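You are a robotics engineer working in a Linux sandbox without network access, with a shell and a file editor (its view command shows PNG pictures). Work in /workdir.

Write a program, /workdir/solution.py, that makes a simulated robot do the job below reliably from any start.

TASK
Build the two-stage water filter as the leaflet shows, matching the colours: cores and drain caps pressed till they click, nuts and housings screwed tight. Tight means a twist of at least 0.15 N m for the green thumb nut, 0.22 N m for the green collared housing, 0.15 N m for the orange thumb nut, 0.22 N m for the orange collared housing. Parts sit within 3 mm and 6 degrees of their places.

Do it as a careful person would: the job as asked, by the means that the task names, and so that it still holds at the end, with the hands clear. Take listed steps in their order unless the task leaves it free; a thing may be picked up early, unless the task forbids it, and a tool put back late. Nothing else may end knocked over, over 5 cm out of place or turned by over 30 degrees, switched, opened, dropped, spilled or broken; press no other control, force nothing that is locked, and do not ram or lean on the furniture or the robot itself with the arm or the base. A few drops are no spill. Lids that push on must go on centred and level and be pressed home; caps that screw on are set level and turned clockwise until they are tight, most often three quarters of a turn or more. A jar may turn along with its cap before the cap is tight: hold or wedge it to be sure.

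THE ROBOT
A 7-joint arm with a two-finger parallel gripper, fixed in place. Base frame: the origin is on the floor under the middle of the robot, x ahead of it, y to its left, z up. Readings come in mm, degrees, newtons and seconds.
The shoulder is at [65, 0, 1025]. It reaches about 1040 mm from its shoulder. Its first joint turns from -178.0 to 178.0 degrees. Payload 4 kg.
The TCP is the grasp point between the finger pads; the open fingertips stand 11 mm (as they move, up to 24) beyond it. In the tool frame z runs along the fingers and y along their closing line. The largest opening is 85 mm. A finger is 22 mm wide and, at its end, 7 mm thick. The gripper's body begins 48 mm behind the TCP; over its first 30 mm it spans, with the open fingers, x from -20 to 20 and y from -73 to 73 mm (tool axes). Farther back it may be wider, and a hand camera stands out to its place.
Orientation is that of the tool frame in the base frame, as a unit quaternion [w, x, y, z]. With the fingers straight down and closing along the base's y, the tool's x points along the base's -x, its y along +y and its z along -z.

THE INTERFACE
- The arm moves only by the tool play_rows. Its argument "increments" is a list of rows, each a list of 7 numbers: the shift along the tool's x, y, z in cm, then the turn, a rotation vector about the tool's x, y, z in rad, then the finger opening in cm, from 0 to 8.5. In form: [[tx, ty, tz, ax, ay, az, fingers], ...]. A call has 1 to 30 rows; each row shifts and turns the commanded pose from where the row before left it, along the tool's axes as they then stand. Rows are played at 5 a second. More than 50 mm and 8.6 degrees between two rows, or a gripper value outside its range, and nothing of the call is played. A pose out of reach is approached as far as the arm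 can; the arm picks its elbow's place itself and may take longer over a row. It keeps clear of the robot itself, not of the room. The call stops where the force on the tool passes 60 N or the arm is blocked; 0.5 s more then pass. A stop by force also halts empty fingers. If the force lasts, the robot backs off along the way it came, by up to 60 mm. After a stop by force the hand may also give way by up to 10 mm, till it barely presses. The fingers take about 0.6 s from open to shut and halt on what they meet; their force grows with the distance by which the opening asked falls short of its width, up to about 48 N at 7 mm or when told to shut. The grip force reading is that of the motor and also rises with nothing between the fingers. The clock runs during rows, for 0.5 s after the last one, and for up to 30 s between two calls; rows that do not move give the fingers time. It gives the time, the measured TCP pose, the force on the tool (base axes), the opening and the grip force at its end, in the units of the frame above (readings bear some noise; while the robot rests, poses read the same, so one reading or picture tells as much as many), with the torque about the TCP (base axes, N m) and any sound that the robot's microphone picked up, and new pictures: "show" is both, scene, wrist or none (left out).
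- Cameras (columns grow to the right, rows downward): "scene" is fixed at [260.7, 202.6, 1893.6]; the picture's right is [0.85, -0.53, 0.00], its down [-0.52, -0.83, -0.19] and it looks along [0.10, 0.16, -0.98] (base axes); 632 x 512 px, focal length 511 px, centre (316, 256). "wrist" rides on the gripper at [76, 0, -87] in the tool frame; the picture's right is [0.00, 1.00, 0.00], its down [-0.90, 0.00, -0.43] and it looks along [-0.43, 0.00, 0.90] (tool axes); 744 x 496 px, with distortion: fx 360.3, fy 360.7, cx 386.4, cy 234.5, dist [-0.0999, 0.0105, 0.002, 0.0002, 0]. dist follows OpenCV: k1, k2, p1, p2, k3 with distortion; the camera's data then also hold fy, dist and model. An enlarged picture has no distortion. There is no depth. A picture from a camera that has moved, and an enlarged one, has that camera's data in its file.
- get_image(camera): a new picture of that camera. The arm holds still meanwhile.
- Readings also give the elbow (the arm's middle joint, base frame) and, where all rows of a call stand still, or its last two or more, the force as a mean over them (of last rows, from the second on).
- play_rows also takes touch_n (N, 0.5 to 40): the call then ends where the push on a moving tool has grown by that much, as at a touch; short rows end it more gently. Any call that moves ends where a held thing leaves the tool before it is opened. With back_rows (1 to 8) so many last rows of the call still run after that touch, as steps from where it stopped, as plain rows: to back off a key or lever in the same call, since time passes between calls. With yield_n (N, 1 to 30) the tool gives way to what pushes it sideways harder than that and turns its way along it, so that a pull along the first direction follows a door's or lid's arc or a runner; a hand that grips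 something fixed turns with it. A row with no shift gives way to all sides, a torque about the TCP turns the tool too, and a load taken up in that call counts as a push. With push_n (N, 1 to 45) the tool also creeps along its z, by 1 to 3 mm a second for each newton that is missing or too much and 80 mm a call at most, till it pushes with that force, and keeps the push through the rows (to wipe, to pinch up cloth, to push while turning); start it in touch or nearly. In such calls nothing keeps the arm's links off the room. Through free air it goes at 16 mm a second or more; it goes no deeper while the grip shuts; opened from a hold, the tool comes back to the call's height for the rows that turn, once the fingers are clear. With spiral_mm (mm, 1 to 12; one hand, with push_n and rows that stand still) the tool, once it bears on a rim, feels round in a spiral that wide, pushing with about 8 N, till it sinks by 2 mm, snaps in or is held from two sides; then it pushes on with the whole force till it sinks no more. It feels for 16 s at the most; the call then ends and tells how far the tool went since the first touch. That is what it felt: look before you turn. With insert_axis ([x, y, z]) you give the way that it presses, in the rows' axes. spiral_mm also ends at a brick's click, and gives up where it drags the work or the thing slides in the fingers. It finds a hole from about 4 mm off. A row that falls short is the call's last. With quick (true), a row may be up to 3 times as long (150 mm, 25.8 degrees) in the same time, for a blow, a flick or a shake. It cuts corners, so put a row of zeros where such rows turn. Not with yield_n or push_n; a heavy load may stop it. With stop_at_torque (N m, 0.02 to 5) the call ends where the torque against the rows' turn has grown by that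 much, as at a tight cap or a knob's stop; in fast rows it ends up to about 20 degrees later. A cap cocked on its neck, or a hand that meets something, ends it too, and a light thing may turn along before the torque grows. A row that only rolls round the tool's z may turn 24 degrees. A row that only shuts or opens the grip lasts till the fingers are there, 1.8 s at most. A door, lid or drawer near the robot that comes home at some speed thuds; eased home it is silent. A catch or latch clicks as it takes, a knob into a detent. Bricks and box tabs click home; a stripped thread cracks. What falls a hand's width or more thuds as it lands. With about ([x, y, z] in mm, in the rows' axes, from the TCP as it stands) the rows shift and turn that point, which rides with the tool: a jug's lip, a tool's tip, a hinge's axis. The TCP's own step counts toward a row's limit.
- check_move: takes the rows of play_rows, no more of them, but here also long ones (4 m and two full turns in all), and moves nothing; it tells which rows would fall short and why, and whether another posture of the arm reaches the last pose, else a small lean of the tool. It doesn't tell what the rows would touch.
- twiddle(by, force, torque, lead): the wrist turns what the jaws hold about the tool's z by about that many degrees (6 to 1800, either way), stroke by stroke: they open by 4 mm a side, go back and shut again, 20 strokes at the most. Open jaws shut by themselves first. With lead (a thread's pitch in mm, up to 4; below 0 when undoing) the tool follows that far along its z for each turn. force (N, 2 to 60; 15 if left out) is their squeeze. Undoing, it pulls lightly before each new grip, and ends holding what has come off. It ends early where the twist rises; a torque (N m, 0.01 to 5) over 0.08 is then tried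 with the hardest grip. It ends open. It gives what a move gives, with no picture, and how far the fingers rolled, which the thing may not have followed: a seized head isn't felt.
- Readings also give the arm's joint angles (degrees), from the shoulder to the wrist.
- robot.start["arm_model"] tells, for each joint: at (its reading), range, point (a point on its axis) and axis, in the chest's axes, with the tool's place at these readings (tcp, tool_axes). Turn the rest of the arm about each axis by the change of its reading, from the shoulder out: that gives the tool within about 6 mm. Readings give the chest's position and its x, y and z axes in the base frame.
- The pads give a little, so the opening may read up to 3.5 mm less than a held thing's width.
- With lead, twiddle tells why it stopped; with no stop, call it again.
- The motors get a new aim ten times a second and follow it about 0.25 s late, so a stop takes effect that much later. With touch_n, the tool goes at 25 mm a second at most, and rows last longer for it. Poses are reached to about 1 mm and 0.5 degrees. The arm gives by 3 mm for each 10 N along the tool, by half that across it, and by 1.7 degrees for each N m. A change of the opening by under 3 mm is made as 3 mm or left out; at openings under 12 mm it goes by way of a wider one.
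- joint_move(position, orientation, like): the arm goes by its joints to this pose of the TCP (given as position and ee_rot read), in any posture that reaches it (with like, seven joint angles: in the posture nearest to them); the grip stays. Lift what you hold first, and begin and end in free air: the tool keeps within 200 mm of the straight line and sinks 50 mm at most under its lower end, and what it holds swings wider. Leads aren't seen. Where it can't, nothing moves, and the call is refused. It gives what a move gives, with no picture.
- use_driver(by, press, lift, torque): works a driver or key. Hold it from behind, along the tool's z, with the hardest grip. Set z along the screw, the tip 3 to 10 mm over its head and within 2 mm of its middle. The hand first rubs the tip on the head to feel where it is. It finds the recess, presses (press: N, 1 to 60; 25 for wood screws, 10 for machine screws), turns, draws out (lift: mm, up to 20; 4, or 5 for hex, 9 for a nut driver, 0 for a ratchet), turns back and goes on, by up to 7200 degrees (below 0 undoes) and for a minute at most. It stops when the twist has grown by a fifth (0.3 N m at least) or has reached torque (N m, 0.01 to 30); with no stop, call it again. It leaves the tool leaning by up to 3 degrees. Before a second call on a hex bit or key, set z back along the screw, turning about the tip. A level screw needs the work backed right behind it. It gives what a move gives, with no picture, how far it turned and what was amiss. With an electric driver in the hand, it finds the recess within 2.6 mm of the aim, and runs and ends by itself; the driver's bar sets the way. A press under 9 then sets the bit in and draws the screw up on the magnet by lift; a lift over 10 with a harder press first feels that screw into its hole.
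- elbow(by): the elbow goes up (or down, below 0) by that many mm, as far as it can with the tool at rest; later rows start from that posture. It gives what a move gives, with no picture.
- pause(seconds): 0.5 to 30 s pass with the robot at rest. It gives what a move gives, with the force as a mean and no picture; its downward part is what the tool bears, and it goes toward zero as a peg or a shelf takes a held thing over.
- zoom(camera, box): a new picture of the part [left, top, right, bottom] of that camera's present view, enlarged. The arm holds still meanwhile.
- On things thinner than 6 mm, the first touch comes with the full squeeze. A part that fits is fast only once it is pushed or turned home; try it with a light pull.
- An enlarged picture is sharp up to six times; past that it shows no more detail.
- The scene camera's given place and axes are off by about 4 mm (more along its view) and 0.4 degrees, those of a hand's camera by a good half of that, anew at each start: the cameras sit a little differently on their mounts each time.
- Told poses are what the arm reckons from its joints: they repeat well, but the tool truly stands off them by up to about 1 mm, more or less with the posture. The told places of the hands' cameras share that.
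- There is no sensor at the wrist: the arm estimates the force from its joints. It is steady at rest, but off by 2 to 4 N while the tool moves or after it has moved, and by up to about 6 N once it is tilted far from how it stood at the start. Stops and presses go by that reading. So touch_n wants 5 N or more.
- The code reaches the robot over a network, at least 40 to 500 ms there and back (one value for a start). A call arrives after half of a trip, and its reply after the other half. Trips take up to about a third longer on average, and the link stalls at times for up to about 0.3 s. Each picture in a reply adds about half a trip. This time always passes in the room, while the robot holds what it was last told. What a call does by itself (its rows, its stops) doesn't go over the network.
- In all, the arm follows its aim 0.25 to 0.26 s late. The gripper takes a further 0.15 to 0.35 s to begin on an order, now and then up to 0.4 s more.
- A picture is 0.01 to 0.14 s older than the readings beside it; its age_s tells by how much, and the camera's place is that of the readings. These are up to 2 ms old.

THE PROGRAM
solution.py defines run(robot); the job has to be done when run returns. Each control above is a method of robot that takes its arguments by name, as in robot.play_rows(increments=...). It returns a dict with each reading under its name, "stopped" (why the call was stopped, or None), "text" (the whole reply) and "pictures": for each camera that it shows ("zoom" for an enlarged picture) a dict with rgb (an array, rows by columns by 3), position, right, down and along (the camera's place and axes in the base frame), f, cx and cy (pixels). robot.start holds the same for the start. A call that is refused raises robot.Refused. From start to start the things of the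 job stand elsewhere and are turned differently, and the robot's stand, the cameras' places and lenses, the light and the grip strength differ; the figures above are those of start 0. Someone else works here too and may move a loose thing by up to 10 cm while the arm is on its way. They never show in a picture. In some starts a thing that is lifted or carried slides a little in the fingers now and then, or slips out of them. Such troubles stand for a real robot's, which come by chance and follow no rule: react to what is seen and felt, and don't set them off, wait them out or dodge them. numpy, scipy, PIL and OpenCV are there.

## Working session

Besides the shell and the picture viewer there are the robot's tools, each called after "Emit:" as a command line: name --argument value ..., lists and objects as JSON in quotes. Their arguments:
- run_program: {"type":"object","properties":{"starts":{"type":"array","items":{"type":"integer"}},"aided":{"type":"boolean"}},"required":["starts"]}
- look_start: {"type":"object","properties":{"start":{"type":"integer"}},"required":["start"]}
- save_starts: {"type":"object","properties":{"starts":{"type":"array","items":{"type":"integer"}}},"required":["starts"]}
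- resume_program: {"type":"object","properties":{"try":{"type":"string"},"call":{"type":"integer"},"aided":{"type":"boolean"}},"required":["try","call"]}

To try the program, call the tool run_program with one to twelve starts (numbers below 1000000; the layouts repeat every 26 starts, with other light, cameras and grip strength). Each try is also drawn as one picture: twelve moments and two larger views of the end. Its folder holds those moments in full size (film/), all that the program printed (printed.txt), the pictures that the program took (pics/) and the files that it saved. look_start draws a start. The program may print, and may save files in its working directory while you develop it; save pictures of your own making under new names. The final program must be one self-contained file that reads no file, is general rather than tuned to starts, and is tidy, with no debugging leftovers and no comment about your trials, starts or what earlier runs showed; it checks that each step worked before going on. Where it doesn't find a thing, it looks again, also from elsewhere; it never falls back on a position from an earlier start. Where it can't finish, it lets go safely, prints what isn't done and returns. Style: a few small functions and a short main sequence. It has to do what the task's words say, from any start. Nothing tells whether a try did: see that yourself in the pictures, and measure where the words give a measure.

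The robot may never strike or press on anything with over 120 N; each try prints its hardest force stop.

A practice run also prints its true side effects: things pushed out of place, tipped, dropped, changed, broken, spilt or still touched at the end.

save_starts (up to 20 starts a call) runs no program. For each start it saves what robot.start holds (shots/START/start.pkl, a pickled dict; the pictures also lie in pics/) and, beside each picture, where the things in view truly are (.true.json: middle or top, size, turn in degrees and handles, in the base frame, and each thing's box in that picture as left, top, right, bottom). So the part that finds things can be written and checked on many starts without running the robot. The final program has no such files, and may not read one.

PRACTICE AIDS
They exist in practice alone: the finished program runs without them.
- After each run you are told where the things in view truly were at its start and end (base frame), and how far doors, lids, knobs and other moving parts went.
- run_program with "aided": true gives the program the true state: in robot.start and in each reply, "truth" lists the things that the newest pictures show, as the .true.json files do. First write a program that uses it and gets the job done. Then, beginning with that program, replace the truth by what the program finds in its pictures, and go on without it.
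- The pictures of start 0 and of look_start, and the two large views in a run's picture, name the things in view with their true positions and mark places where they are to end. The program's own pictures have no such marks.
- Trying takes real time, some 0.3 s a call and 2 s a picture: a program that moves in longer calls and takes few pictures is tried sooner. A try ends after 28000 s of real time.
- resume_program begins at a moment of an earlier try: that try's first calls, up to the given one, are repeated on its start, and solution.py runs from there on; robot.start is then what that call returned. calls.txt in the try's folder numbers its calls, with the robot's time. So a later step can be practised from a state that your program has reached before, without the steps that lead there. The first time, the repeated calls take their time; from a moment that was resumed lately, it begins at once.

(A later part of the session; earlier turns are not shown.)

Emit:
run_program --starts '[2,3,5,6,7,8,9,10,11,12]'

```text
start 2: the program ran to its end; ended at 2043 s after 757 calls; force stops 0; side effects: none; picture: runs/031_start2/film.png
truly, at the start (base frame, mm): housing seal middle [589.0, 184.0, 760.0], turned -47.0 degrees; white felt pad middle [331.0, 375.0, 745.0], turned 19.0 degrees; black carbon disc middle [124.0, 575.0, 745.0], turned 8.0 degrees; white felt pad middle [514.0, 476.0, 745.0], turned 43.0 degrees; black carbon disc middle [245.0, 515.0, 745.0], turned -147.0 degrees; white felt pad middle [225.0, 594.0, 745.0], turned -173.0 degrees; housing seal middle [651.0, 116.0, 760.0], turned -47.0 degrees; yellow strainer disc middle [228.0, 421.0, 744.0], turned -138.0 degrees; blue softener ring middle [87.0, 638.0, 746.0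], turned 106.0 degrees; blue softener ring middle [350.0, 554.0, 746.0], turned -21.0 degrees; blue softener ring middle [183.0, 494.0, 746.0], turned 144.0 degrees; yellow strainer disc middle [440.0, 541.0, 744.0], turned 4.0 degrees; green core tube middle [444.0, 181.0, 752.0], turned -129.0 degrees; green thumb nut middle [544.0, 104.0, 745.0], turned -151.0 degrees; green collared housing middle [760.0, 253.0, 768.0], turned 29.0 degrees; red drain cap middle [671.0, 40.0, 747.0], turned -125.0 degrees
truly, at the end (base frame, mm): housing seal middle [447.0, 381.0, 786.0], turned -53.0 degrees; white felt pad middle [446.0, 380.0, 828.0], turned 19.0 degrees; black carbon disc middle [447.0, 381.0, 838.0], turned 3.0 degrees; white felt pad middle [447.0, 381.0, 808.0], turned 40.0 degrees; black carbon disc middle [447.0, 381.0, 818.0], turned -141.0 degrees; white felt pad middle [447.0, 381.0, 848.0], turned -177.0 degrees; housing seal middle [522.0, 306.0, 786.0], turned -48.0 degrees; yellow strainer disc middle [522.0, 305.0, 849.0], turned -166.0 degrees; blue softener ring middle [522.0, 306.0, 839.0], turned 90.0 degrees; blue softener ring middle [522.0, 306.0, 817.0], turned -22.0 degrees; blue softener ring middle [522.0, 305.0, 828.0], turned 131.0 degrees; green thumb nut middle [447.0, 380.0, 858.0], turned 94.0 degrees; green collared housing middle [447.0, 380.0, 837.0], turned 163.0 degrees; red drain cap middle [447.0, 380.0, 884.0], turned -125.0 degrees; orange core tube middle [522.0, 305.0, 827.0], turned -66.0 degrees; orange thumb nut middle [522.0, 305.0, 858.0], turned 2.0 degrees
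Trouble with the black seal of the orange stage: it does not sit in its place.
Trouble with the black seal of the orange stage: it does not sit in its place.
Trouble with the black seal of the orange stage: it does not sit in its place.
Trouble with the black seal of the orange stage: it does not sit in its place.
Trouble with the green nut of the green stage: the fingers missed the green nut.
Trouble with the green housing of the green stage: the arm stopped in row 5: the held thing left the tool; the commanded pose is now the measured one.
Trouble with the green housing of the green stage: the arm stopped in row 9: the held thing left the tool; the commanded pose is now the measured one.
Trouble with the green housing of the green stage: the green housing is not on its thread.
Trouble with the green housing of the green stage: the arm stopped in row 15: the held thing left the tool; the commanded pose is now the measured one.
The filter is built.

start 3: the program ran to its end; ended at 1611 s after 572 calls; force stops 0; side effects: none; picture: runs/031_start3/film.png
truly, at the start (base frame, mm): housing seal middle [607.0, 219.0, 760.0], turned -47.0 degrees; white felt pad middle [66.0, 631.0, 745.0], turned -82.0 degrees; black carbon disc middle [294.0, 443.0, 745.0], turned 108.0 degrees; white felt pad middle [239.0, 680.0, 745.0], turned 150.0 degrees; black carbon disc middle [127.0, 675.0, 745.0], turned 58.0 degrees; white felt pad middle [235.0, 355.0, 745.0], turned 109.0 degrees; housing seal middle [670.0, 152.0, 760.0], turned -47.0 degrees; yellow strainer disc middle [389.0, 561.0, 744.0], turned 29.0 degrees; blue softener ring middle [304.0, 525.0, 746.0], turned -109.0 degrees; blue softener ring middle [176.0, 531.0, 746.0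], turned -33.0 degrees; blue softener ring middle [335.0, 708.0, 746.0], turned 127.0 degrees; yellow strainer disc middle [517.0, 498.0, 744.0], turned 13.0 degrees; green core tube middle [562.0, 457.0, 752.0], turned 95.0 degrees; green thumb nut middle [303.0, 370.0, 745.0], turned -134.0 degrees; green collared housing middle [544.0, 98.0, 768.0], turned -96.0 degrees; red drain cap middle [477.0, 201.0, 747.0], turned -144.0 degrees
truly, at the end (base frame, mm): housing seal middle [412.0, 416.0, 786.0], turned -47.0 degrees; white felt pad middle [411.0, 416.0, 848.0], turned -82.0 degrees; black carbon disc middle [412.0, 416.0, 818.0], turned 107.0 degrees; white felt pad middle [411.0, 416.0, 828.0], turned 149.0 degrees; black carbon disc middle [412.0, 416.0, 838.0], turned 58.0 degrees; white felt pad middle [412.0, 415.0, 808.0], turned 97.0 degrees; housing seal middle [487.0, 341.0, 786.0], turned -57.0 degrees; yellow strainer disc middle [486.0, 340.0, 807.0], turned 26.0 degrees; blue softener ring middle [486.0, 340.0, 817.0], turned -110.0 degrees; blue softener ring middle [486.0, 340.0, 828.0], turned -33.0 degrees; blue softener ring middle [487.0, 341.0, 839.0], turned 128.0 degrees; yellow strainer disc middle [486.0, 341.0, 849.0], turned 9.0 degrees; green thumb nut middle [412.0, 416.0, 858.0], turned 118.0 degrees; green collared housing middle [412.0, 416.0, 837.0], turned 115.0 degrees; red drain cap middle [412.0, 416.0, 884.0], turned -144.0 degrees; orange core tube middle [486.0, 341.0, 827.0], turned -31.0 degrees
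Trouble with the white disc of the green stage: the fingers missed the white disc.
The filter is built.

start 5: the program ran to its end; ended at 1767 s after 576 calls; force stops 1, the hardest at 60 N; side effects: none; picture: runs/031_start5/film.png
truly, at the start (base frame, mm): housing seal middle [457.0, 93.0, 760.0], turned -92.0 degrees; white felt pad middle [364.0, 484.0, 745.0], turned -54.0 degrees; black carbon disc middle [622.0, 635.0, 745.0], turned -25.0 degrees; white felt pad middle [599.0, 559.0, 745.0], turned -35.0 degrees; black carbon disc middle [425.0, 580.0, 745.0], turned -83.0 degrees; white felt pad middle [602.0, 251.0, 745.0], turned 176.0 degrees; housing seal middle [454.0, 1.0, 760.0], turned -92.0 degrees; yellow strainer disc middle [498.0, 595.0, 744.0], turned 88.0 degrees; blue softener ring middle [637.0, 370.0, 746.0], turned -172.0 degrees; blue softener ring middle [332.0, 377.0, 746.0], turned 5.0 degrees; blue softener ring middle [443.0, 503.0, 746.0], turned -87.0 degrees; yellow strainer disc middle [526.0, 446.0, 744.0], turned -7.0 degrees; green core tube middle [673.0, 17.0, 752.0], turned 93.0 degrees; green thumb nut middle [337.0, 85.0, 745.0], turned 163.0 degrees; green collared housing middle [390.0, -120.0, 768.0], turned -118.0 degrees; red drain cap middle [603.0, 470.0, 747.0], turned 78.0 degrees
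truly, at the end (base frame, mm): housing seal middle [485.0, 198.0, 786.0], turned -93.0 degrees; white felt pad middle [486.0, 303.0, 828.0], turned -44.0 degrees; black carbon disc middle [484.0, 304.0, 838.0], turned -11.0 degrees; white felt pad middle [485.0, 303.0, 848.0], turned -32.0 degrees; black carbon disc middle [486.0, 303.0, 818.0], turned -76.0 degrees; white felt pad middle [486.0, 303.0, 808.0], turned 176.0 degrees; housing seal middle [486.0, 304.0, 786.0], turned -94.0 degrees; yellow strainer disc middle [485.0, 198.0, 849.0], turned 86.0 degrees; blue softener ring middle [485.0, 198.0, 817.0], turned -174.0 degrees; blue softener ring middle [485.0, 198.0, 839.0], turned 3.0 degrees; blue softener ring middle [485.0, 198.0, 828.0], turned -94.0 degrees; green thumb nut middle [485.0, 303.0, 858.0], turned 2.0 degrees; green collared housing middle [485.0, 303.0, 837.0], turned 106.0 degrees; red drain cap middle [485.0, 197.0, 884.0], turned 78.0 degrees; orange core tube middle [485.0, 197.0, 827.0], turned -73.0 degrees; orange thumb nut middle [485.0, 197.0, 858.0], turned -152.0 degrees
Trouble with the blue disc of the orange stage: the fingers missed the blue disc.
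Trouble with the white disc of the green stage: it does not sit in its place.
The filter is built.

start 6: the program ran to its end; ended at 1622 s after 567 calls; force stops 0; side effects: none; picture: runs/031_start6/film.png
truly, at the start (base frame, mm): housing seal middle [535.0, 228.0, 760.0], turned -46.0 degrees; white felt pad middle [374.0, 555.0, 745.0], turned -147.0 degrees; black carbon disc middle [85.0, 716.0, 745.0], turned -40.0 degrees; white felt pad middle [379.0, 281.0, 745.0], turned -114.0 degrees; black carbon disc middle [181.0, 776.0, 745.0], turned 179.0 degrees; white felt pad middle [348.0, 665.0, 745.0], turned 102.0 degrees; housing seal middle [599.0, 162.0, 760.0], turned -46.0 degrees; yellow strainer disc middle [96.0, 561.0, 744.0], turned -8.0 degrees; blue softener ring middle [449.0, 592.0, 746.0], turned -59.0 degrees; blue softener ring middle [305.0, 365.0, 746.0], turned -43.0 degrees; blue softener ring middle [289.0, 603.0, 746.0], turned -20.0 degrees; yellow strainer disc middle [218.0, 395.0, 744.0], turned -29.0 degrees; green core tube middle [507.0, 502.0, 752.0], turned -46.0 degrees; green thumb nut middle [569.0, 371.0, 745.0], turned -117.0 degrees; green collared housing middle [747.0, 354.0, 768.0], turned 121.0 degrees; red drain cap middle [255.0, 347.0, 747.0], turned 161.0 degrees
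truly, at the end (base frame, mm): housing seal middle [376.0, 452.0, 786.0], turned -51.0 degrees; white felt pad middle [376.0, 451.0, 828.0], turned -147.0 degrees; black carbon disc middle [376.0, 452.0, 818.0], turned -41.0 degrees; white felt pad middle [376.0, 452.0, 808.0], turned -118.0 degrees; black carbon disc middle [376.0, 452.0, 838.0], turned 179.0 degrees; white felt pad middle [376.0, 452.0, 848.0], turned 103.0 degrees; housing seal middle [452.0, 377.0, 786.0], turned -51.0 degrees; yellow strainer disc middle [451.0, 377.0, 849.0], turned -7.0 degrees; blue softener ring middle [451.0, 377.0, 828.0], turned -59.0 degrees; blue softener ring middle [451.0, 377.0, 839.0], turned -43.0 degrees; blue softener ring middle [452.0, 376.0, 817.0], turned -22.0 degrees; yellow strainer disc middle [451.0, 376.0, 807.0], turned -21.0 degrees; green thumb nut middle [376.0, 451.0, 858.0], turned 147.0 degrees; green collared housing middle [376.0, 451.0, 837.0], turned 149.0 degrees; red drain cap middle [451.0, 376.0, 884.0], turned 162.0 degrees; orange thumb nut middle [451.0, 376.0, 858.0], turned 113.0 degrees
Trouble with the black disc of the green stage: it does not sit in its place.
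The filter is built.

start 7: the program ran to its end; ended at 595 s after 255 calls; force stops 0; side effects: none; picture: runs/031_start7/film.png
truly, at the start (base frame, mm): housing seal middle [471.0, 253.0, 760.0], turned -41.0 degrees; white felt pad middle [16.0, 734.0, 745.0], turned 47.0 degrees; black carbon disc middle [48.0, 613.0, 745.0], turned -4.0 degrees; white felt pad middle [119.0, 583.0, 745.0], turned -11.0 degrees; black carbon disc middle [204.0, 801.0, 745.0], turned -98.0 degrees; white felt pad middle [277.0, 509.0, 745.0], turned 101.0 degrees; housing seal middle [540.0, 193.0, 760.0], turned -41.0 degrees; yellow strainer disc middle [240.0, 587.0, 744.0], turned 147.0 degrees; blue softener ring middle [361.0, 235.0, 746.0], turned -117.0 degrees; blue softener ring middle [187.0, 336.0, 746.0], turned -120.0 degrees; blue softener ring middle [344.0, 742.0, 746.0], turned 5.0 degrees; yellow strainer disc middle [173.0, 646.0, 744.0], turned 159.0 degrees; green core tube middle [742.0, 252.0, 753.0], turned 42.0 degrees; green thumb nut middle [256.0, 295.0, 745.0], turned 179.0 degrees; green collared housing middle [638.0, 141.0, 768.0], turned 141.0 degrees; red drain cap middle [151.0, 524.0, 747.0], turned -15.0 degrees
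truly, at the end (base frame, mm): housing seal middle [341.0, 416.0, 787.0], turned -43.0 degrees; white felt pad middle [16.0, 734.0, 745.0], turned 47.0 degrees; black carbon disc middle [48.0, 613.0, 745.0], turned -4.0 degrees; white felt pad middle [119.0, 583.0, 745.0], turned -11.0 degrees; black carbon disc middle [204.0, 801.0, 745.0], turned -98.0 degrees; white felt pad middle [277.0, 509.0, 745.0], turned 101.0 degrees; housing seal middle [535.0, 207.0, 757.0], turned -108.0 degrees; yellow strainer disc middle [240.0, 587.0, 744.0], turned 147.0 degrees; blue softener ring middle [361.0, 235.0, 746.0], turned -117.0 degrees; blue softener ring middle [344.0, 742.0, 746.0], turned 5.0 degrees; yellow strainer disc middle [173.0, 646.0, 744.0], turned 159.0 degrees; green core tube middle [742.0, 252.0, 753.0], turned 42.0 degrees; green collared housing middle [638.0, 141.0, 768.0], turned 141.0 degrees; red drain cap middle [151.0, 524.0, 747.0], turned -15.0 degrees; orange thumb nut middle [515.0, 445.0, 745.0], turned -58.0 degrees; orange collared housing middle [487.0, 68.0, 768.0], turned 16.0 degrees
Trouble with the black seal of the orange stage: the fingers missed the seal's wall.
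Trouble with the black seal of the orange stage: the black seal is nowhere to be seen.
Trouble with the black seal of the orange stage: the black seal is nowhere to be seen.
Trouble with the black seal of the orange stage: the black seal is nowhere to be seen.
Trouble with the black seal of the orange stage: the black seal is nowhere to be seen.
Stopped: the black seal of the orange stage could not be fitted. Not done: the black seal of the orange stage, the green core of the green stage, the orange core of the orange stage, the white disc of the green stage, the yellow disc of the orange stage, the black disc of the green stage, the blue disc of the orange stage, the white disc of the green stage, the blue disc of the orange stage, the black disc of the green stage, the blue disc of the orange stage, the white disc of the green stage, the yellow disc of the orange stage, the green nut of the green stage, the orange nut of the orange stage, the green housing of the green stage, the orange housing of the orange stage, the red cap of the green stage, the red cap of the orange stage.

start 8: the program ran to its end; ended at 1691 s after 590 calls; force stops 0; side effects: none; picture: runs/031_start8/film.png
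truly, at the start (base frame, mm): housing seal middle [506.0, 331.0, 760.0], turned -44.0 degrees; white felt pad middle [295.0, 769.0, 745.0], turned 134.0 degrees; black carbon disc middle [409.0, 351.0, 745.0], turned -178.0 degrees; white felt pad middle [126.0, 657.0, 745.0], turned 162.0 degrees; black carbon disc middle [208.0, 552.0, 745.0], turned 168.0 degrees; white felt pad middle [325.0, 657.0, 745.0], turned -30.0 degrees; housing seal middle [571.0, 266.0, 760.0], turned -44.0 degrees; yellow strainer disc middle [291.0, 585.0, 744.0], turned 96.0 degrees; blue softener ring middle [428.0, 616.0, 746.0], turned -78.0 degrees; blue softener ring middle [358.0, 709.0, 746.0], turned 37.0 degrees; blue softener ring middle [194.0, 719.0, 746.0], turned 1.0 degrees; yellow strainer disc middle [45.0, 629.0, 744.0], turned 97.0 degrees; green core tube middle [640.0, 453.0, 752.0], turned 108.0 degrees; green thumb nut middle [170.0, 596.0, 745.0], turned -50.0 degrees; green collared housing middle [607.0, 123.0, 768.0], turned 109.0 degrees; red drain cap middle [233.0, 497.0, 747.0], turned -109.0 degrees
truly, at the end (base frame, mm): housing seal middle [377.0, 522.0, 786.0], turned -48.0 degrees; white felt pad middle [377.0, 522.0, 848.0], turned 137.0 degrees; black carbon disc middle [376.0, 521.0, 818.0], turned -178.0 degrees; white felt pad middle [377.0, 522.0, 828.0], turned 164.0 degrees; black carbon disc middle [377.0, 522.0, 838.0], turned 168.0 degrees; white felt pad middle [376.0, 521.0, 808.0], turned -24.0 degrees; housing seal middle [452.0, 447.0, 786.0], turned -48.0 degrees; blue softener ring middle [452.0, 447.0, 817.0], turned -130.0 degrees; blue softener ring middle [452.0, 447.0, 839.0], turned -29.0 degrees; blue softener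 ring middle [452.0, 447.0, 828.0], turned -57.0 degrees; yellow strainer disc middle [452.0, 447.0, 849.0], turned 15.0 degrees; green core tube middle [376.0, 522.0, 827.0], turned -96.0 degrees; green thumb nut middle [376.0, 522.0, 858.0], turned 139.0 degrees; green collared housing middle [376.0, 522.0, 837.0], turned -164.0 degrees; red drain cap middle [376.0, 522.0, 884.0], turned -109.0 degrees; orange thumb nut middle [451.0, 447.0, 858.0], turned -56.0 degrees
Trouble with the blue disc of the orange stage: the fingers missed the blue disc.
Trouble with the white disc of the green stage: it does not sit in its place.
Trouble with the red cap of the green stage: the red cap is not in its seat.
The filter is built.

start 9: the program ran to its end; ended at 548 s after 258 calls; force stops 0; side effects: none; picture: runs/031_start9/film.png
truly, at the start (base frame, mm): housing seal middle [511.0, 253.0, 760.0], turned -45.0 degrees; white felt pad middle [397.0, 568.0, 745.0], turned -70.0 degrees; black carbon disc middle [423.0, 737.0, 745.0], turned 28.0 degrees; white felt pad middle [487.0, 545.0, 745.0], turned 165.0 degrees; black carbon disc middle [161.0, 755.0, 745.0], turned -54.0 degrees; white felt pad middle [215.0, 424.0, 745.0], turned 61.0 degrees; housing seal middle [576.0, 188.0, 760.0], turned -45.0 degrees; yellow strainer disc middle [250.0, 478.0, 744.0], turned -139.0 degrees; blue softener ring middle [182.0, 548.0, 746.0], turned -154.0 degrees; blue softener ring middle [298.0, 353.0, 746.0], turned -144.0 degrees; blue softener ring middle [587.0, 425.0, 746.0], turned -135.0 degrees; yellow strainer disc middle [39.0, 682.0, 744.0], turned 162.0 degrees; green core tube middle [422.0, 183.0, 752.0], turned -41.0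 degrees; green thumb nut middle [256.0, 720.0, 745.0], turned -21.0 degrees; green collared housing middle [672.0, 352.0, 768.0], turned -148.0 degrees; red drain cap middle [526.0, 151.0, 747.0], turned -37.0 degrees
truly, at the end (base frame, mm): housing seal middle [376.0, 452.0, 786.0], turned -46.0 degrees; white felt pad middle [397.0, 568.0, 745.0], turned -70.0 degrees; black carbon disc middle [423.0, 737.0, 745.0], turned 28.0 degrees; white felt pad middle [487.0, 545.0, 745.0], turned 165.0 degrees; black carbon disc middle [161.0, 755.0, 745.0], turned -54.0 degrees; white felt pad middle [215.0, 424.0, 745.0], turned 61.0 degrees; housing seal middle [451.0, 377.0, 794.0], turned -57.0 degrees; yellow strainer disc middle [250.0, 478.0, 744.0], turned -139.0 degrees; blue softener ring middle [182.0, 548.0, 746.0], turned -154.0 degrees; blue softener ring middle [298.0, 353.0, 746.0], turned -144.0 degrees; blue softener ring middle [587.0, 425.0, 746.0], turned -135.0 degrees; yellow strainer disc middle [39.0, 682.0, 744.0], turned 162.0 degrees; green core tube middle [422.0, 183.0, 752.0], turned -41.0 degrees; green thumb nut middle [256.0, 720.0, 745.0], turned -21.0 degrees; green collared housing middle [672.0, 352.0, 768.0], turned -148.0 degrees; red drain cap middle [526.0, 151.0, 747.0], turned -37.0 degrees
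Trouble with the black seal of the orange stage: it does not sit in its place.
Trouble with the black seal of the orange stage: the black seal is nowhere to be seen.
Trouble with the black seal of the orange stage: it does not sit in its place.
Trouble with the black seal of the orange stage: the black seal is nowhere to be seen.
Trouble with the black seal of the orange stage: it does not sit in its place.
Stopped: the black seal of the orange stage could not be fitted. Not done: the black seal of the orange stage, the green core of the green stage, the orange core of the orange stage, the white disc of the green stage, the yellow disc of the orange stage, the black disc of the green stage, the blue disc of the orange stage, the white disc of the green stage, the blue disc of the orange stage, the black disc of the green stage, the blue disc of the orange stage, the white disc of the green stage, the yellow disc of the orange stage, the green nut of the green stage, the orange nut of the orange stage, the green housing of the green stage, the orange housing of the orange stage, the red cap of the green stage, the red cap of the orange stage.

start 10: the program ran to its end; ended at 1562 s after 551 calls; force stops 0; side effects: none; picture: runs/031_start10/film.png
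truly, at the start (base frame, mm): housing seal middle [481.0, 20.0, 760.0], turned -96.0 degrees; white felt pad middle [684.0, 220.0, 745.0], turned -128.0 degrees; black carbon disc middle [624.0, 456.0, 745.0], turned 108.0 degrees; white felt pad middle [470.0, 507.0, 745.0], turned -144.0 degrees; black carbon disc middle [580.0, 566.0, 745.0], turned 12.0 degrees; white felt pad middle [394.0, 48.0, 745.0], turned 60.0 degrees; housing seal middle [472.0, -71.0, 760.0], turned -96.0 degrees; yellow strainer disc middle [388.0, 538.0, 744.0], turned 174.0 degrees; blue softener ring middle [443.0, 574.0, 746.0], turned -3.0 degrees; blue softener ring middle [715.0, 490.0, 746.0], turned 4.0 degrees; blue softener ring middle [683.0, 350.0, 746.0], turned 133.0 degrees; yellow strainer disc middle [556.0, 361.0, 744.0], turned -158.0 degrees; green core tube middle [662.0, 67.0, 752.0], turned -151.0 degrees; green thumb nut middle [670.0, 149.0, 745.0], turned 17.0 degrees; green collared housing middle [372.0, -140.0, 768.0], turned 96.0 degrees; red drain cap middle [438.0, 182.0, 747.0], turned -74.0 degrees
truly, at the end (base frame, mm): housing seal middle [535.0, 148.0, 786.0], turned -99.0 degrees; white felt pad middle [535.0, 254.0, 808.0], turned -134.0 degrees; black carbon disc middle [536.0, 253.0, 818.0], turned 101.0 degrees; white felt pad middle [535.0, 253.0, 828.0], turned -140.0 degrees; black carbon disc middle [535.0, 254.0, 838.0], turned 11.0 degrees; white felt pad middle [536.0, 253.0, 848.0], turned 45.0 degrees; housing seal middle [536.0, 254.0, 786.0], turned -96.0 degrees; yellow strainer disc middle [534.0, 148.0, 849.0], turned 173.0 degrees; blue softener ring middle [534.0, 148.0, 828.0], turned 3.0 degrees; blue softener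 ring middle [534.0, 147.0, 839.0], turned 3.0 degrees; blue softener ring middle [534.0, 148.0, 817.0], turned 132.0 degrees; yellow strainer disc middle [535.0, 147.0, 807.0], turned -159.0 degrees; green thumb nut middle [535.0, 253.0, 858.0], turned -92.0 degrees; green collared housing middle [535.0, 253.0, 837.0], turned -80.0 degrees; red drain cap middle [535.0, 147.0, 884.0], turned -75.0 degrees; orange core tube middle [535.0, 147.0, 827.0], turned -19.0 degrees
Trouble with the white disc of the green stage: the arm stopped in row 3: the held thing left the tool; the commanded pose is now the measured one.
Trouble with the black disc of the green stage: it does not sit in its place.
Trouble with the blue disc of the orange stage: it does not sit in its place.
The filter is built.

start 11: the program ran to its end; ended at 1606 s after 554 calls; force stops 0; side effects: none; picture: runs/031_start11/film.png
truly, at the start (base frame, mm): housing seal middle [420.0, 311.0, 760.0], turned -47.0 degrees; white felt pad middle [248.0, 425.0, 745.0], turned 97.0 degrees; black carbon disc middle [330.0, 635.0, 745.0], turned -63.0 degrees; white felt pad middle [202.0, 787.0, 745.0], turned 89.0 degrees; black carbon disc middle [119.0, 520.0, 745.0], turned -23.0 degrees; white felt pad middle [39.0, 701.0, 745.0], turned -105.0 degrees; housing seal middle [483.0, 243.0, 760.0], turned -47.0 degrees; yellow strainer disc middle [224.0, 677.0, 744.0], turned -141.0 degrees; blue softener ring middle [158.0, 452.0, 746.0], turned -57.0 degrees; blue softener ring middle [-47.0, 715.0, 746.0], turned 54.0 degrees; blue softener ring middle [490.0, 522.0, 746.0], turned -15.0 degrees; yellow strainer disc middle [70.0, 581.0, 744.0], turned 64.0 degrees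; green core tube middle [555.0, 427.0, 752.0], turned -87.0 degrees; green thumb nut middle [413.0, 529.0, 745.0], turned -143.0 degrees; green collared housing middle [611.0, 77.0, 768.0], turned 41.0 degrees; red drain cap middle [181.0, 596.0, 747.0], turned 152.0 degrees
truly, at the end (base frame, mm): housing seal middle [306.0, 522.0, 786.0], turned -53.0 degrees; white felt pad middle [305.0, 521.0, 828.0], turned 116.0 degrees; black carbon disc middle [305.0, 522.0, 818.0], turned -67.0 degrees; white felt pad middle [305.0, 523.0, 848.0], turned 88.0 degrees; black carbon disc middle [306.0, 523.0, 838.0], turned -26.0 degrees; white felt pad middle [306.0, 522.0, 808.0], turned -112.0 degrees; housing seal middle [381.0, 448.0, 786.0], turned -48.0 degrees; blue softener ring middle [380.0, 446.0, 828.0], turned -63.0 degrees; blue softener ring middle [381.0, 447.0, 839.0], turned 54.0 degrees; blue softener ring middle [381.0, 447.0, 817.0], turned -14.0 degrees; yellow strainer disc middle [381.0, 446.0, 849.0], turned 63.0 degrees; green thumb nut middle [305.0, 522.0, 858.0], turned 41.0 degrees; green collared housing middle [305.0, 522.0, 837.0], turned -174.0 degrees; red drain cap middle [380.0, 447.0, 884.0], turned 152.0 degrees; orange core tube middle [380.0, 447.0, 827.0], turned -127.0 degrees; orange thumb nut middle [380.0, 447.0, 858.0], turned -106.0 degrees
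The filter is built.

start 12: the program ran to its end; ended at 1642 s after 577 calls; force stops 0; side effects: none; picture: runs/031_start12/film.png
truly, at the start (base frame, mm): housing seal middle [687.0, 259.0, 760.0], turned -69.0 degrees; white felt pad middle [408.0, 663.0, 745.0], turned 66.0 degrees; black carbon disc middle [184.0, 636.0, 745.0], turned -84.0 degrees; white felt pad middle [456.0, 574.0, 745.0], turned -26.0 degrees; black carbon disc middle [115.0, 601.0, 745.0], turned -25.0 degrees; white felt pad middle [309.0, 308.0, 745.0], turned -90.0 degrees; housing seal middle [720.0, 173.0, 760.0], turned -69.0 degrees; yellow strainer disc middle [508.0, 512.0, 744.0], turned -22.0 degrees; blue softener ring middle [291.0, 470.0, 746.0], turned 126.0 degrees; blue softener ring middle [223.0, 522.0, 746.0], turned -96.0 degrees; blue softener ring middle [192.0, 409.0, 746.0], turned -78.0 degrees; yellow strainer disc middle [377.0, 483.0, 744.0], turned 26.0 degrees; green core tube middle [577.0, 453.0, 752.0], turned 168.0 degrees; green thumb nut middle [393.0, 265.0, 745.0], turned 99.0 degrees; green collared housing middle [747.0, -28.0, 768.0], turned -173.0 degrees; red drain cap middle [568.0, 105.0, 747.0], turned -85.0 degrees
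truly, at the end (base frame, mm): housing seal middle [523.0, 306.0, 786.0], turned -71.0 degrees; white felt pad middle [447.0, 380.0, 848.0], turned 74.0 degrees; black carbon disc middle [448.0, 381.0, 818.0], turned -86.0 degrees; white felt pad middle [447.0, 380.0, 828.0], turned -33.0 degrees; black carbon disc middle [447.0, 380.0, 838.0], turned -29.0 degrees; white felt pad middle [447.0, 380.0, 808.0], turned -91.0 degrees; housing seal middle [447.0, 381.0, 786.0], turned -69.0 degrees; yellow strainer disc middle [521.0, 305.0, 807.0], turned -24.0 degrees; blue softener ring middle [521.0, 306.0, 817.0], turned 125.0 degrees; blue softener ring middle [521.0, 306.0, 839.0], turned -98.0 degrees; blue softener ring middle [521.0, 305.0, 828.0], turned -77.0 degrees; yellow strainer disc middle [521.0, 306.0, 849.0], turned 26.0 degrees; green thumb nut middle [447.0, 380.0, 858.0], turned -77.0 degrees; green collared housing middle [447.0, 380.0, 837.0], turned 124.0 degrees; red drain cap middle [522.0, 305.0, 884.0], turned -86.0 degrees; orange core tube middle [522.0, 305.0, 827.0], turned -60.0 degrees
Trouble with the red cap of the green stage: the red cap is not in its seat.
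The filter is built.
```

```bash
cd /workdir; ls; ls runs | tail -20; wc -l src/*.py
```

```text
L
build.py
dev.py
ed.py
exp.py
exp_discs.py
expbase.py
geo.py
lib0.py
pics
runs
shots
solution.py
src
start0
tools.py
023_start0
024_start0
025_start0
026_start0
027_start0
028_start0
029_start0
030_start1
030_start4
030_start5
031_start10
031_start11
031_start12
031_start2
031_start3
031_start5
031_start6
031_start7
031_start8
031_start9
   97 src/a_base.py
  105 src/b_parts.py
  187 src/c_vision.py
  136 src/c_wfind.py
   94 src/d_reach.py
  125 src/d_sbench.py
  154 src/e_arm.py
  102 src/f_survey.py
  116 src/g_plan.py
  199 src/h_handle.py
   70 src/i_seal.py
   88 src/j_fasten.py
   49 src/z_main.py
 1522 total
```

```bash
cd /workdir; cat src/a_base.py src/b_parts.py src/c_vision.py
```

```text
"""Builds the two-stage water filter shown on the leaflet.

Lengths are in mm and angles in degrees. A pose is a 4x4 matrix. Every part is a solid of
revolution: its pose has its origin in the middle of its lower end and its z along its axis.
"""
import copy
import functools
import itertools
from collections import Counter
from dataclasses import dataclass, replace

import cv2
import numpy as np
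from scipy import ndimage, optimize
from scipy.spatial import ConvexHull
from scipy.spatial.transform import Rotation

X, Y, Z = np.eye(3)


class Trouble(Exception):
    """A step did not work out."""


# ---------------------------------------------------------------- geometry

def unit(v):
    return v / np.maximum(np.linalg.norm(v, axis=-1, keepdims=True), 1e-9)


def wrap(angle):
    return (angle + 180) % 360 - 180


def heading(v):
    return np.degrees(np.arctan2(v[1], v[0]))


def angle_between(a, b):
    return np.degrees(np.arccos(np.clip(unit(a) @ unit(b), -1, 1)))


def turn(axis, degrees):
    return cv2.Rodrigues(unit(axis) * np.radians(degrees))[0]


def pose_of(position, axes=np.eye(3)):
    pose = np.eye(4)
    pose[:3, :3], pose[:3, 3] = axes, position
    return pose


def carried(pose, points):
    return points @ pose[:3, :3].T + pose[:3, 3]


def shifted(pose, by):
    return pose_of(pose[:3, 3] + by, pose[:3, :3])


def swung(pose, rotation, pivot):
    return pose_of(pivot + rotation @ (pose[:3, 3] - pivot), rotation @ pose[:3, :3])


def angle_apart(a, b):
    return np.degrees(np.arccos(np.clip((np.sum(a[:3, :3] * b[:3, :3]) - 1) / 2, -1, 1)))


def between(start, goal, step):
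    """Poses on the straight way from start to goal, at most a step and 8 degrees apart."""
    shift, spin = goal[:3, 3] - start[:3, 3], Rotation.from_matrix(goal[:3, :3] @ start[:3, :3].T).as_rotvec()
    count = int(max(np.linalg.norm(shift) / step, angle_apart(start, goal) / 8)) + 1
    return [pose_of(start[:3, 3] + shift * share, Rotation.from_rotvec(spin * share).as_matrix() @ start[:3, :3])
            for share in np.arange(1, count + 1) / count]


def tool_axes(yaw, lean=0.0, roll=0.0):
    """Fingers down with the camera's side towards yaw; lean swings the fingertips to that side, roll to its left."""
    return turn(Z, yaw) @ turn(X, 180 + roll) @ turn(Y, lean)


def yaw_lean_roll(pose):
    yaw, roll = heading(pose[:3, 1]) + 90, -np.degrees(np.arcsin(pose[2, 1]))
    ahead, _, down = pose[:3, 2] @ tool_axes(yaw, 0, roll)
    return yaw, np.degrees(np.arctan2(ahead, down)), roll


def circle(count):
    angles = np.arange(count) * 2 * np.pi / count
    return np.stack([np.cos(angles), np.sin(angles), 0 * angles], axis=1)


def finger_reach(opening):
    """How far the fingertips stand beyond the TCP."""
    return np.interp(opening, [0, 11, 22, 37, 48, 58, 72, 85], [24.4, 24.4, 24.2, 22.9, 21.4, 19.4, 15.7, 10.8])


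# ---------------------------------------------------------------- the parts

@dataclass(frozen=True)
class Kind:
    """A sort of part. Solids and glass are cylinders (from, to, radius) along its axis.

    bore is the radius of the hole through its first solid, and rests are the ways in which it
    can lie on a table: (tilt of its axis, height of its origin).
    """
    form: str
    colour: str
    solids: tuple
    rests: tuple
    bore: float = 0.0
    glass: tuple = ()

    @property
    def name(self):
        return f"{self.colour} {self.form}"

    @property
    def length(self):
        return max(solid[1] for solid in self.solids)

    @property
    def radius(self):
        return max(solid[2] for solid in self.solids)


def puck(form, colour, height, radius, bore):
    return Kind(form, colour, ((0, height, radius),), ((0, 0), (90, radius - 0.5)), bore)


STAGES = ("green", "orange")
DISC = {colour: puck("disc", colour, height, 18.5, 7.0)
        for colour, height in (("white", 10), ("black", 10), ("blue", 11), ("yellow", 8))}
NUT = {colour: puck("nut", colour, 11, 14.9, 4.8) for colour in STAGES}
FELT = DISC["white"]
CAP = puck("cap", "red", 14, 10.5, 0)
SEAL = Kind("seal", "black", ((0, 4, 29.1),), ((0, 0),), 23.6)
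BOSS = {colour: Kind("boss", colour, ((0, 16, 22.5),), ((0, 44),), 6.4) for colour in STAGES}
CORE = {colour: Kind("core", colour, ((0.5, 12, 5.5), (12, 15, 18.5), (15, 62, 6.0), (63, 77.5, 3.9)), ((103, 21),))
        for colour in STAGES}
HOUSING = {colour: Kind("housing", colour, ((0, 18, 28.8), (90, 98, 5.9)), ((92, 29), (0, 0)), 23.5, ((18, 90, 26.7),))
           for colour in STAGES}
STACKS = {"green": ("white", "black", "white", "black", "white"),
          "orange": ("yellow", "blue", "blue", "blue", "yellow")}
LOOSE = (*HOUSING.values(), *CORE.values(), *DISC.values(), *NUT.values(), CAP, SEAL)


@dataclass(frozen=True)
class Step:
    """A part and its place: it ends so high above the top of its stage's boss, and lies higher by loose until it is made fast."""
    stage: str
    kind: Kind
    height: float
    loose: float = 0.0

    def __str__(self):
        return f"the {self.kind.name} of the {self.stage} stage"


def leaflet_steps():
    def stacked(stage, layers):
        return 3 + sum(DISC[colour].length for colour in STACKS[stage][:layers])

    return [*(Step(stage, SEAL, -16) for stage in STAGES),
            *(Step(stage, CORE[stage], -12, 3) for stage in STAGES),
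            *(Step(stage, DISC[STACKS[stage][layer]], stacked(stage, layer)) for layer in range(5) for stage in STAGES),
            *(Step(stage, NUT[stage], stacked(stage, 5), 60 - stacked(stage, 5)) for stage in STAGES),
            *(Step(stage, HOUSING[stage], -12, 6) for stage in STAGES),
            *(Step(stage, CAP, 77, 1) for stage in STAGES)]


@dataclass(eq=False)
class Part:
    kind: Kind
    pose: np.ndarray
    score: float = 1.0

    @property
    def middle(self):
        return carried(self.pose, Z * self.kind.length / 2)

    @property
    def tilt(self):
        return angle_between(self.pose[:3, 2], Z)

    def overlaps(self, other):
        """Whether the two must be one and the same part."""
        reach = max(1.6 * self.kind.radius, self.kind.length)
        return other.kind is self.kind and np.linalg.norm(other.middle - self.middle) < reach


def centred(kind, place, level, rest, towards):
    """The pose of a part that rests on a level with the middle of its widest piece over a place."""
    low, high, _ = max(kind.solids, key=lambda solid: solid[2])
    axes = turn(Z, towards) @ turn(Y, rest[0])
    return pose_of([*(place - axes[:, 2] * (low + high) / 2)[:2], level + rest[1]], axes)


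def hull_points(kind, pose, margin=0.0):
    return carried(pose, np.concatenate([circle(12) * (r + margin) + Z * height
                                         for low, high, r in kind.solids + kind.glass
                                         for height in (low - margin, high + margin)]))
# ---------------------------------------------------------------- pictures

HUES = {"red": (-12, 13), "orange": (14, 30), "yellow": (37, 56), "green": (95, 160), "blue": (200, 232)}
SATURATIONS = {"red": 0.36, "orange": 0.45, "yellow": 0.5, "green": 0.3, "blue": 0.42}


class View:
    """A picture with its camera; mount corrects the camera's told pose."""

    def __init__(self, picture, mount=np.eye(4), hand=None):
        self.rgb, self.hand = picture["rgb"], hand
        self.told = pose_of(picture["position"], np.column_stack([picture[k] for k in ("right", "down", "along")]))
        self.pose = self.told @ mount
        self.eye = self.pose[:3, 3]
        self.focal = np.array([picture["f"], picture.get("fy", picture["f"])])
        self.centre = np.array([picture["cx"], picture["cy"]]) - 0.5
        self.distortion = picture.get("dist", np.zeros(5))
        self.size = np.array(self.rgb.shape[1::-1])

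    def project(self, points):
        local = (points - self.eye) @ self.pose[:3, :3]
        x, y = (local[..., k] / np.maximum(local[..., 2], 1e-3) for k in (0, 1))
        k1, k2, p1, p2, _ = self.distortion
        r2 = np.minimum(x * x + y * y, 4.0)
        radial = 1 + k1 * r2 + k2 * r2 * r2
        bent = np.stack([x * radial + 2 * p1 * x * y + p2 * (r2 + 2 * x * x),
                         y * radial + 2 * p2 * x * y + p1 * (r2 + 2 * y * y)], axis=-1)
        return bent * self.focal + self.centre

    def on_level(self, pixels, z):
        """The points at height z that these pixels show."""
        flat = ((np.reshape(pixels, (-1, 1, 2)) - self.centre) / self.focal).astype(float)
        flat = cv2.undistortPoints(flat, np.eye(3), np.asarray(self.distortion, float))[:, 0]
        rays = np.column_stack([flat, np.ones(len(flat))]) @ self.pose[:3, :3].T
        return self.eye + rays * (z - self.eye[2]) / np.minimum(rays[:, 2:], -1e-3)

    def pixels_per_mm(self, points):
        return self.focal[0] / np.maximum((points - self.eye) @ self.pose[:3, 2], 1.0)

    def frames(self, points, margin=2):
        pixels = self.project(points)
        return np.all((pixels > margin) & (pixels < self.size - 1 - margin), axis=-1)

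    def shows(self, points, margin=2):
        """Which points lie in the picture and not behind the hand."""
        return self.frames(points, margin) & ~hidden_by_hand(points, self.eye, *self.hand)


def ramp(values, middle, width):
    return np.clip((values - middle) / width + 0.5, 0, 1)


def hsv_layers(rgb):
    return cv2.split(cv2.cvtColor(cv2.GaussianBlur(rgb.astype(np.float32), (0, 0), 0.7), cv2.COLOR_RGB2HSV))


def hue_mask(layers, colour):
    """How surely each pixel has this colour, from 0 to 1."""
    hue, saturation, value = layers
    low, high = HUES[colour]
    in_hue = (high - low) / 2 - np.abs(wrap(hue - (low + high) / 2))
    return ramp(in_hue, 0, 4) * ramp(saturation, SATURATIONS[colour], 0.12) * ramp(value, 22, 15)


def sample(image, pixels):
    grid = pixels.reshape(-1, pixels.shape[-2], 2).astype(np.float32)
    values = cv2.remap(image, grid, None, cv2.INTER_LINEAR, borderMode=cv2.BORDER_REPLICATE)
    return values.reshape(pixels.shape[:-1] + image.shape[2:])


def has_colour(view, part):
    """Whether the upper end of a standing part shows the part's colour."""
    low, high, radius = part.kind.solids[-1]
    ring = carried(part.pose, high * Z + circle(24) * (radius + part.kind.bore * (low == 0)) / 2)
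    layers, pixels = hsv_layers(view.rgb), view.project(ring[view.shows(ring)])
    if len(pixels) < 3:
        return False
    shown = [colour for colour in HUES if sample(hue_mask(layers, colour), pixels).mean() > 0.4]
    bright = np.median(sample(layers[2], pixels)) > 0.48 * np.percentile(layers[2], 80)
    return part.kind.colour in (shown or ["white" if bright else "black"])


def hidden_by_hand(points, eye, tool, opening):
    """Which points lie behind a finger or the palm."""
    rays = points[:, None] + (eye - points)[:, None] * np.linspace(0, 0.95, 96)[:, None]
    x, y, z = np.moveaxis(carried(np.linalg.inv(tool), rays), -1, 0)
    back, out = finger_reach(opening) - z, np.abs(y) - opening / 2
    finger = (np.abs(x) < 12.5) & (back > -1.5) & (out > -1.2) & (out < 9 + 0.25 * back)
    slit = np.interp(z, [-70, finger_reach(opening) - 42], [5, opening / 2 - 1]) * (z > -50)
    links = (np.abs(x) < 21) & (back > 36) & (np.abs(y) >= slit) & (np.abs(y) < 76)
    return (finger | links).any(axis=1)


def hidden_by_itself(kind, points, eye):
    """Which points, in the part's own frame, lie behind the part."""
    rays = points[:, None] + unit(eye - points)[:, None] * np.geomspace(0.7, 100, 40)[:, None]
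    height, radius = rays[..., 2], np.hypot(rays[..., 0], rays[..., 1])
    hidden = np.zeros(len(points), bool)
    for low, high, outer in kind.solids + kind.glass:
        inner = kind.bore if kind.bore and low == 0 else -1
        hidden |= ((height > low + 0.15) & (height < high - 0.15) & (radius < outer - 0.15)
                   & (radius > inner + 0.15)).any(axis=1)
    return hidden


def visible_edges(kind, pose, eye):
    """Points on the rims and outlines of a part that the eye sees, with their directions."""
    eye = carried(np.linalg.inv(pose), eye)
    points, tangents = [], []
    rims = [(height, r) for low, high, r in kind.solids for height in (low, high)]
    rims += [(height, kind.bore) for height in kind.solids[0][:2] if kind.bore]
    for height, r in rims:
        spokes = circle(int(np.clip(5 * r, 24, 110)))
        points.append(spokes * r + height * Z)
        tangents.append(np.cross(Z, spokes))
    for low, high, r in kind.solids:
        heights = np.arange(low + 1, high - 0.5, 1.0)[:, None]
        beside = np.degrees(np.arccos(min(1.0, r / max(np.hypot(*eye[:2]), 1e-6))))
        for side in (-1, 1) if beside > 30 else ():
            points.append(turn(Z, heading(eye) + side * beside)[:, 0] * r + heights * Z)
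            tangents.append(np.tile(Z, (len(heights), 1)))
    points, tangents = np.concatenate(points), np.concatenate(tangents)
    seen = ~hidden_by_itself(kind, points, eye)
    return carried(pose, points[seen]), tangents[seen] @ pose[:3, :3].T


def edge_strengths(view, features, points, normals, offsets):
    """How clear an edge the picture has at these offsets (mm) across each point's edge, from 0 to 1."""
    scale = view.pixels_per_mm(points)[:, None, None]
    pixels = view.project(points)[:, None] + normals[:, None] * offsets[:, None] * scale
    half = normals[:, None] * np.maximum(0.22 * scale, 1.1)
    contrast = np.sum((sample(features, pixels + half) - sample(features, pixels - half)) ** 2, axis=-1)
    return contrast / (contrast + 0.2 ** 2) + 0.03 * np.sqrt(contrast)


def best_blend(strengths, offsets, slopes, start, spread):
    """The blend of movements that lays the most points on edges, by a narrowing random search."""
    random = np.random.default_rng(0)
    rows, step = np.arange(len(slopes)), offsets[1] - offsets[0]
    mean, covariance = np.zeros(len(start)), np.eye(len(start)) * spread ** 2
    for count in (4000, 1000, 600, 400, 400, 300, 300):
        tries = random.multivariate_normal(mean, covariance, count)
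        tries[0] = mean
        index = np.clip(np.rint((tries @ slopes.T - offsets[0]) / step), 0, len(offsets) - 1).astype(int)
        scores = strengths[rows, index].mean(axis=1) - 0.004 * np.sum((tries + start) ** 2, axis=1)
        best = tries[np.argsort(-scores)[:25]]
        mean = best[0]
        covariance = 1.3 * (best - mean).T @ (best - mean) / len(best) + 1e-9 * np.eye(len(start))
    return mean


def fit(view, kind, pose, shifts, turns=()):
    """Moves a part's model onto its edges in the picture.

    shifts (mm) and turns (axis times degrees) are the ways in which it may move, each as long as
    it is likely to be. Gives the pose and the share of the model's edges that the picture shows.
    """
    pixel = 1 / view.pixels_per_mm(pose[:3, 3])
    layers = np.log(cv2.GaussianBlur(view.rgb.astype(np.float32), (0, 0), max(0.6, 0.08 / pixel)) + 8)
    features = np.dstack([layers, 0.5 * hue_mask(hsv_layers(view.rgb), kind.colour)]) if kind.colour in HUES else layers
    moves = np.array([[*s, 0, 0, 0] for s in shifts] + [[0, 0, 0, *np.radians(t)] for t in turns])
    blend, share = np.zeros(len(moves)), 0.0
    for spread, slack in ((1.0, 0.7), (0.4, 0.4), (0.2, 0.25), (0.1, 0.15)):
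        pivot = carried(pose, Z * kind.length / 2)
        points, tangents = visible_edges(kind, pose, view.eye)
        seen = view.shows(points)
        if seen.sum() < 30:
            return pose, 0.0
        points, tangents = points[seen], tangents[seen]
        pixels = view.project(points)
        normals = unit(view.project(points + 0.1 * tangents) - pixels) @ [[0, 1], [-1, 0]]
        steps = moves[:, None, :3] + np.cross(moves[:, None, 3:], points - pivot)
        slopes = 100 * np.sum((view.project(points + 0.01 * steps) - pixels) * normals, axis=-1).T
        slopes /= view.pixels_per_mm(points)[:, None]
        span = 1.5 + 2.5 * spread * np.linalg.norm(slopes, axis=1).max()
        offsets = np.arange(-span, span, max(0.04, slack / 4))
        sharp = edge_strengths(view, features, points, normals, offsets)
        strengths = ndimage.gaussian_filter1d(sharp, slack / (offsets[1] - offsets[0]), axis=1)
        change = best_blend(strengths / np.percentile(strengths.max(axis=1), 80), offsets, slopes, blend, spread)
        blend += change
        move = change @ moves
        pose = shifted(swung(pose, Rotation.from_rotvec(move[3:]).as_matrix(), pivot), move[:3])
        near = np.abs(offsets - (slopes @ change)[:, None]) < 0.35
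        share = np.mean((sharp * near).max(axis=1) > 0.3)
    return pose, share
```

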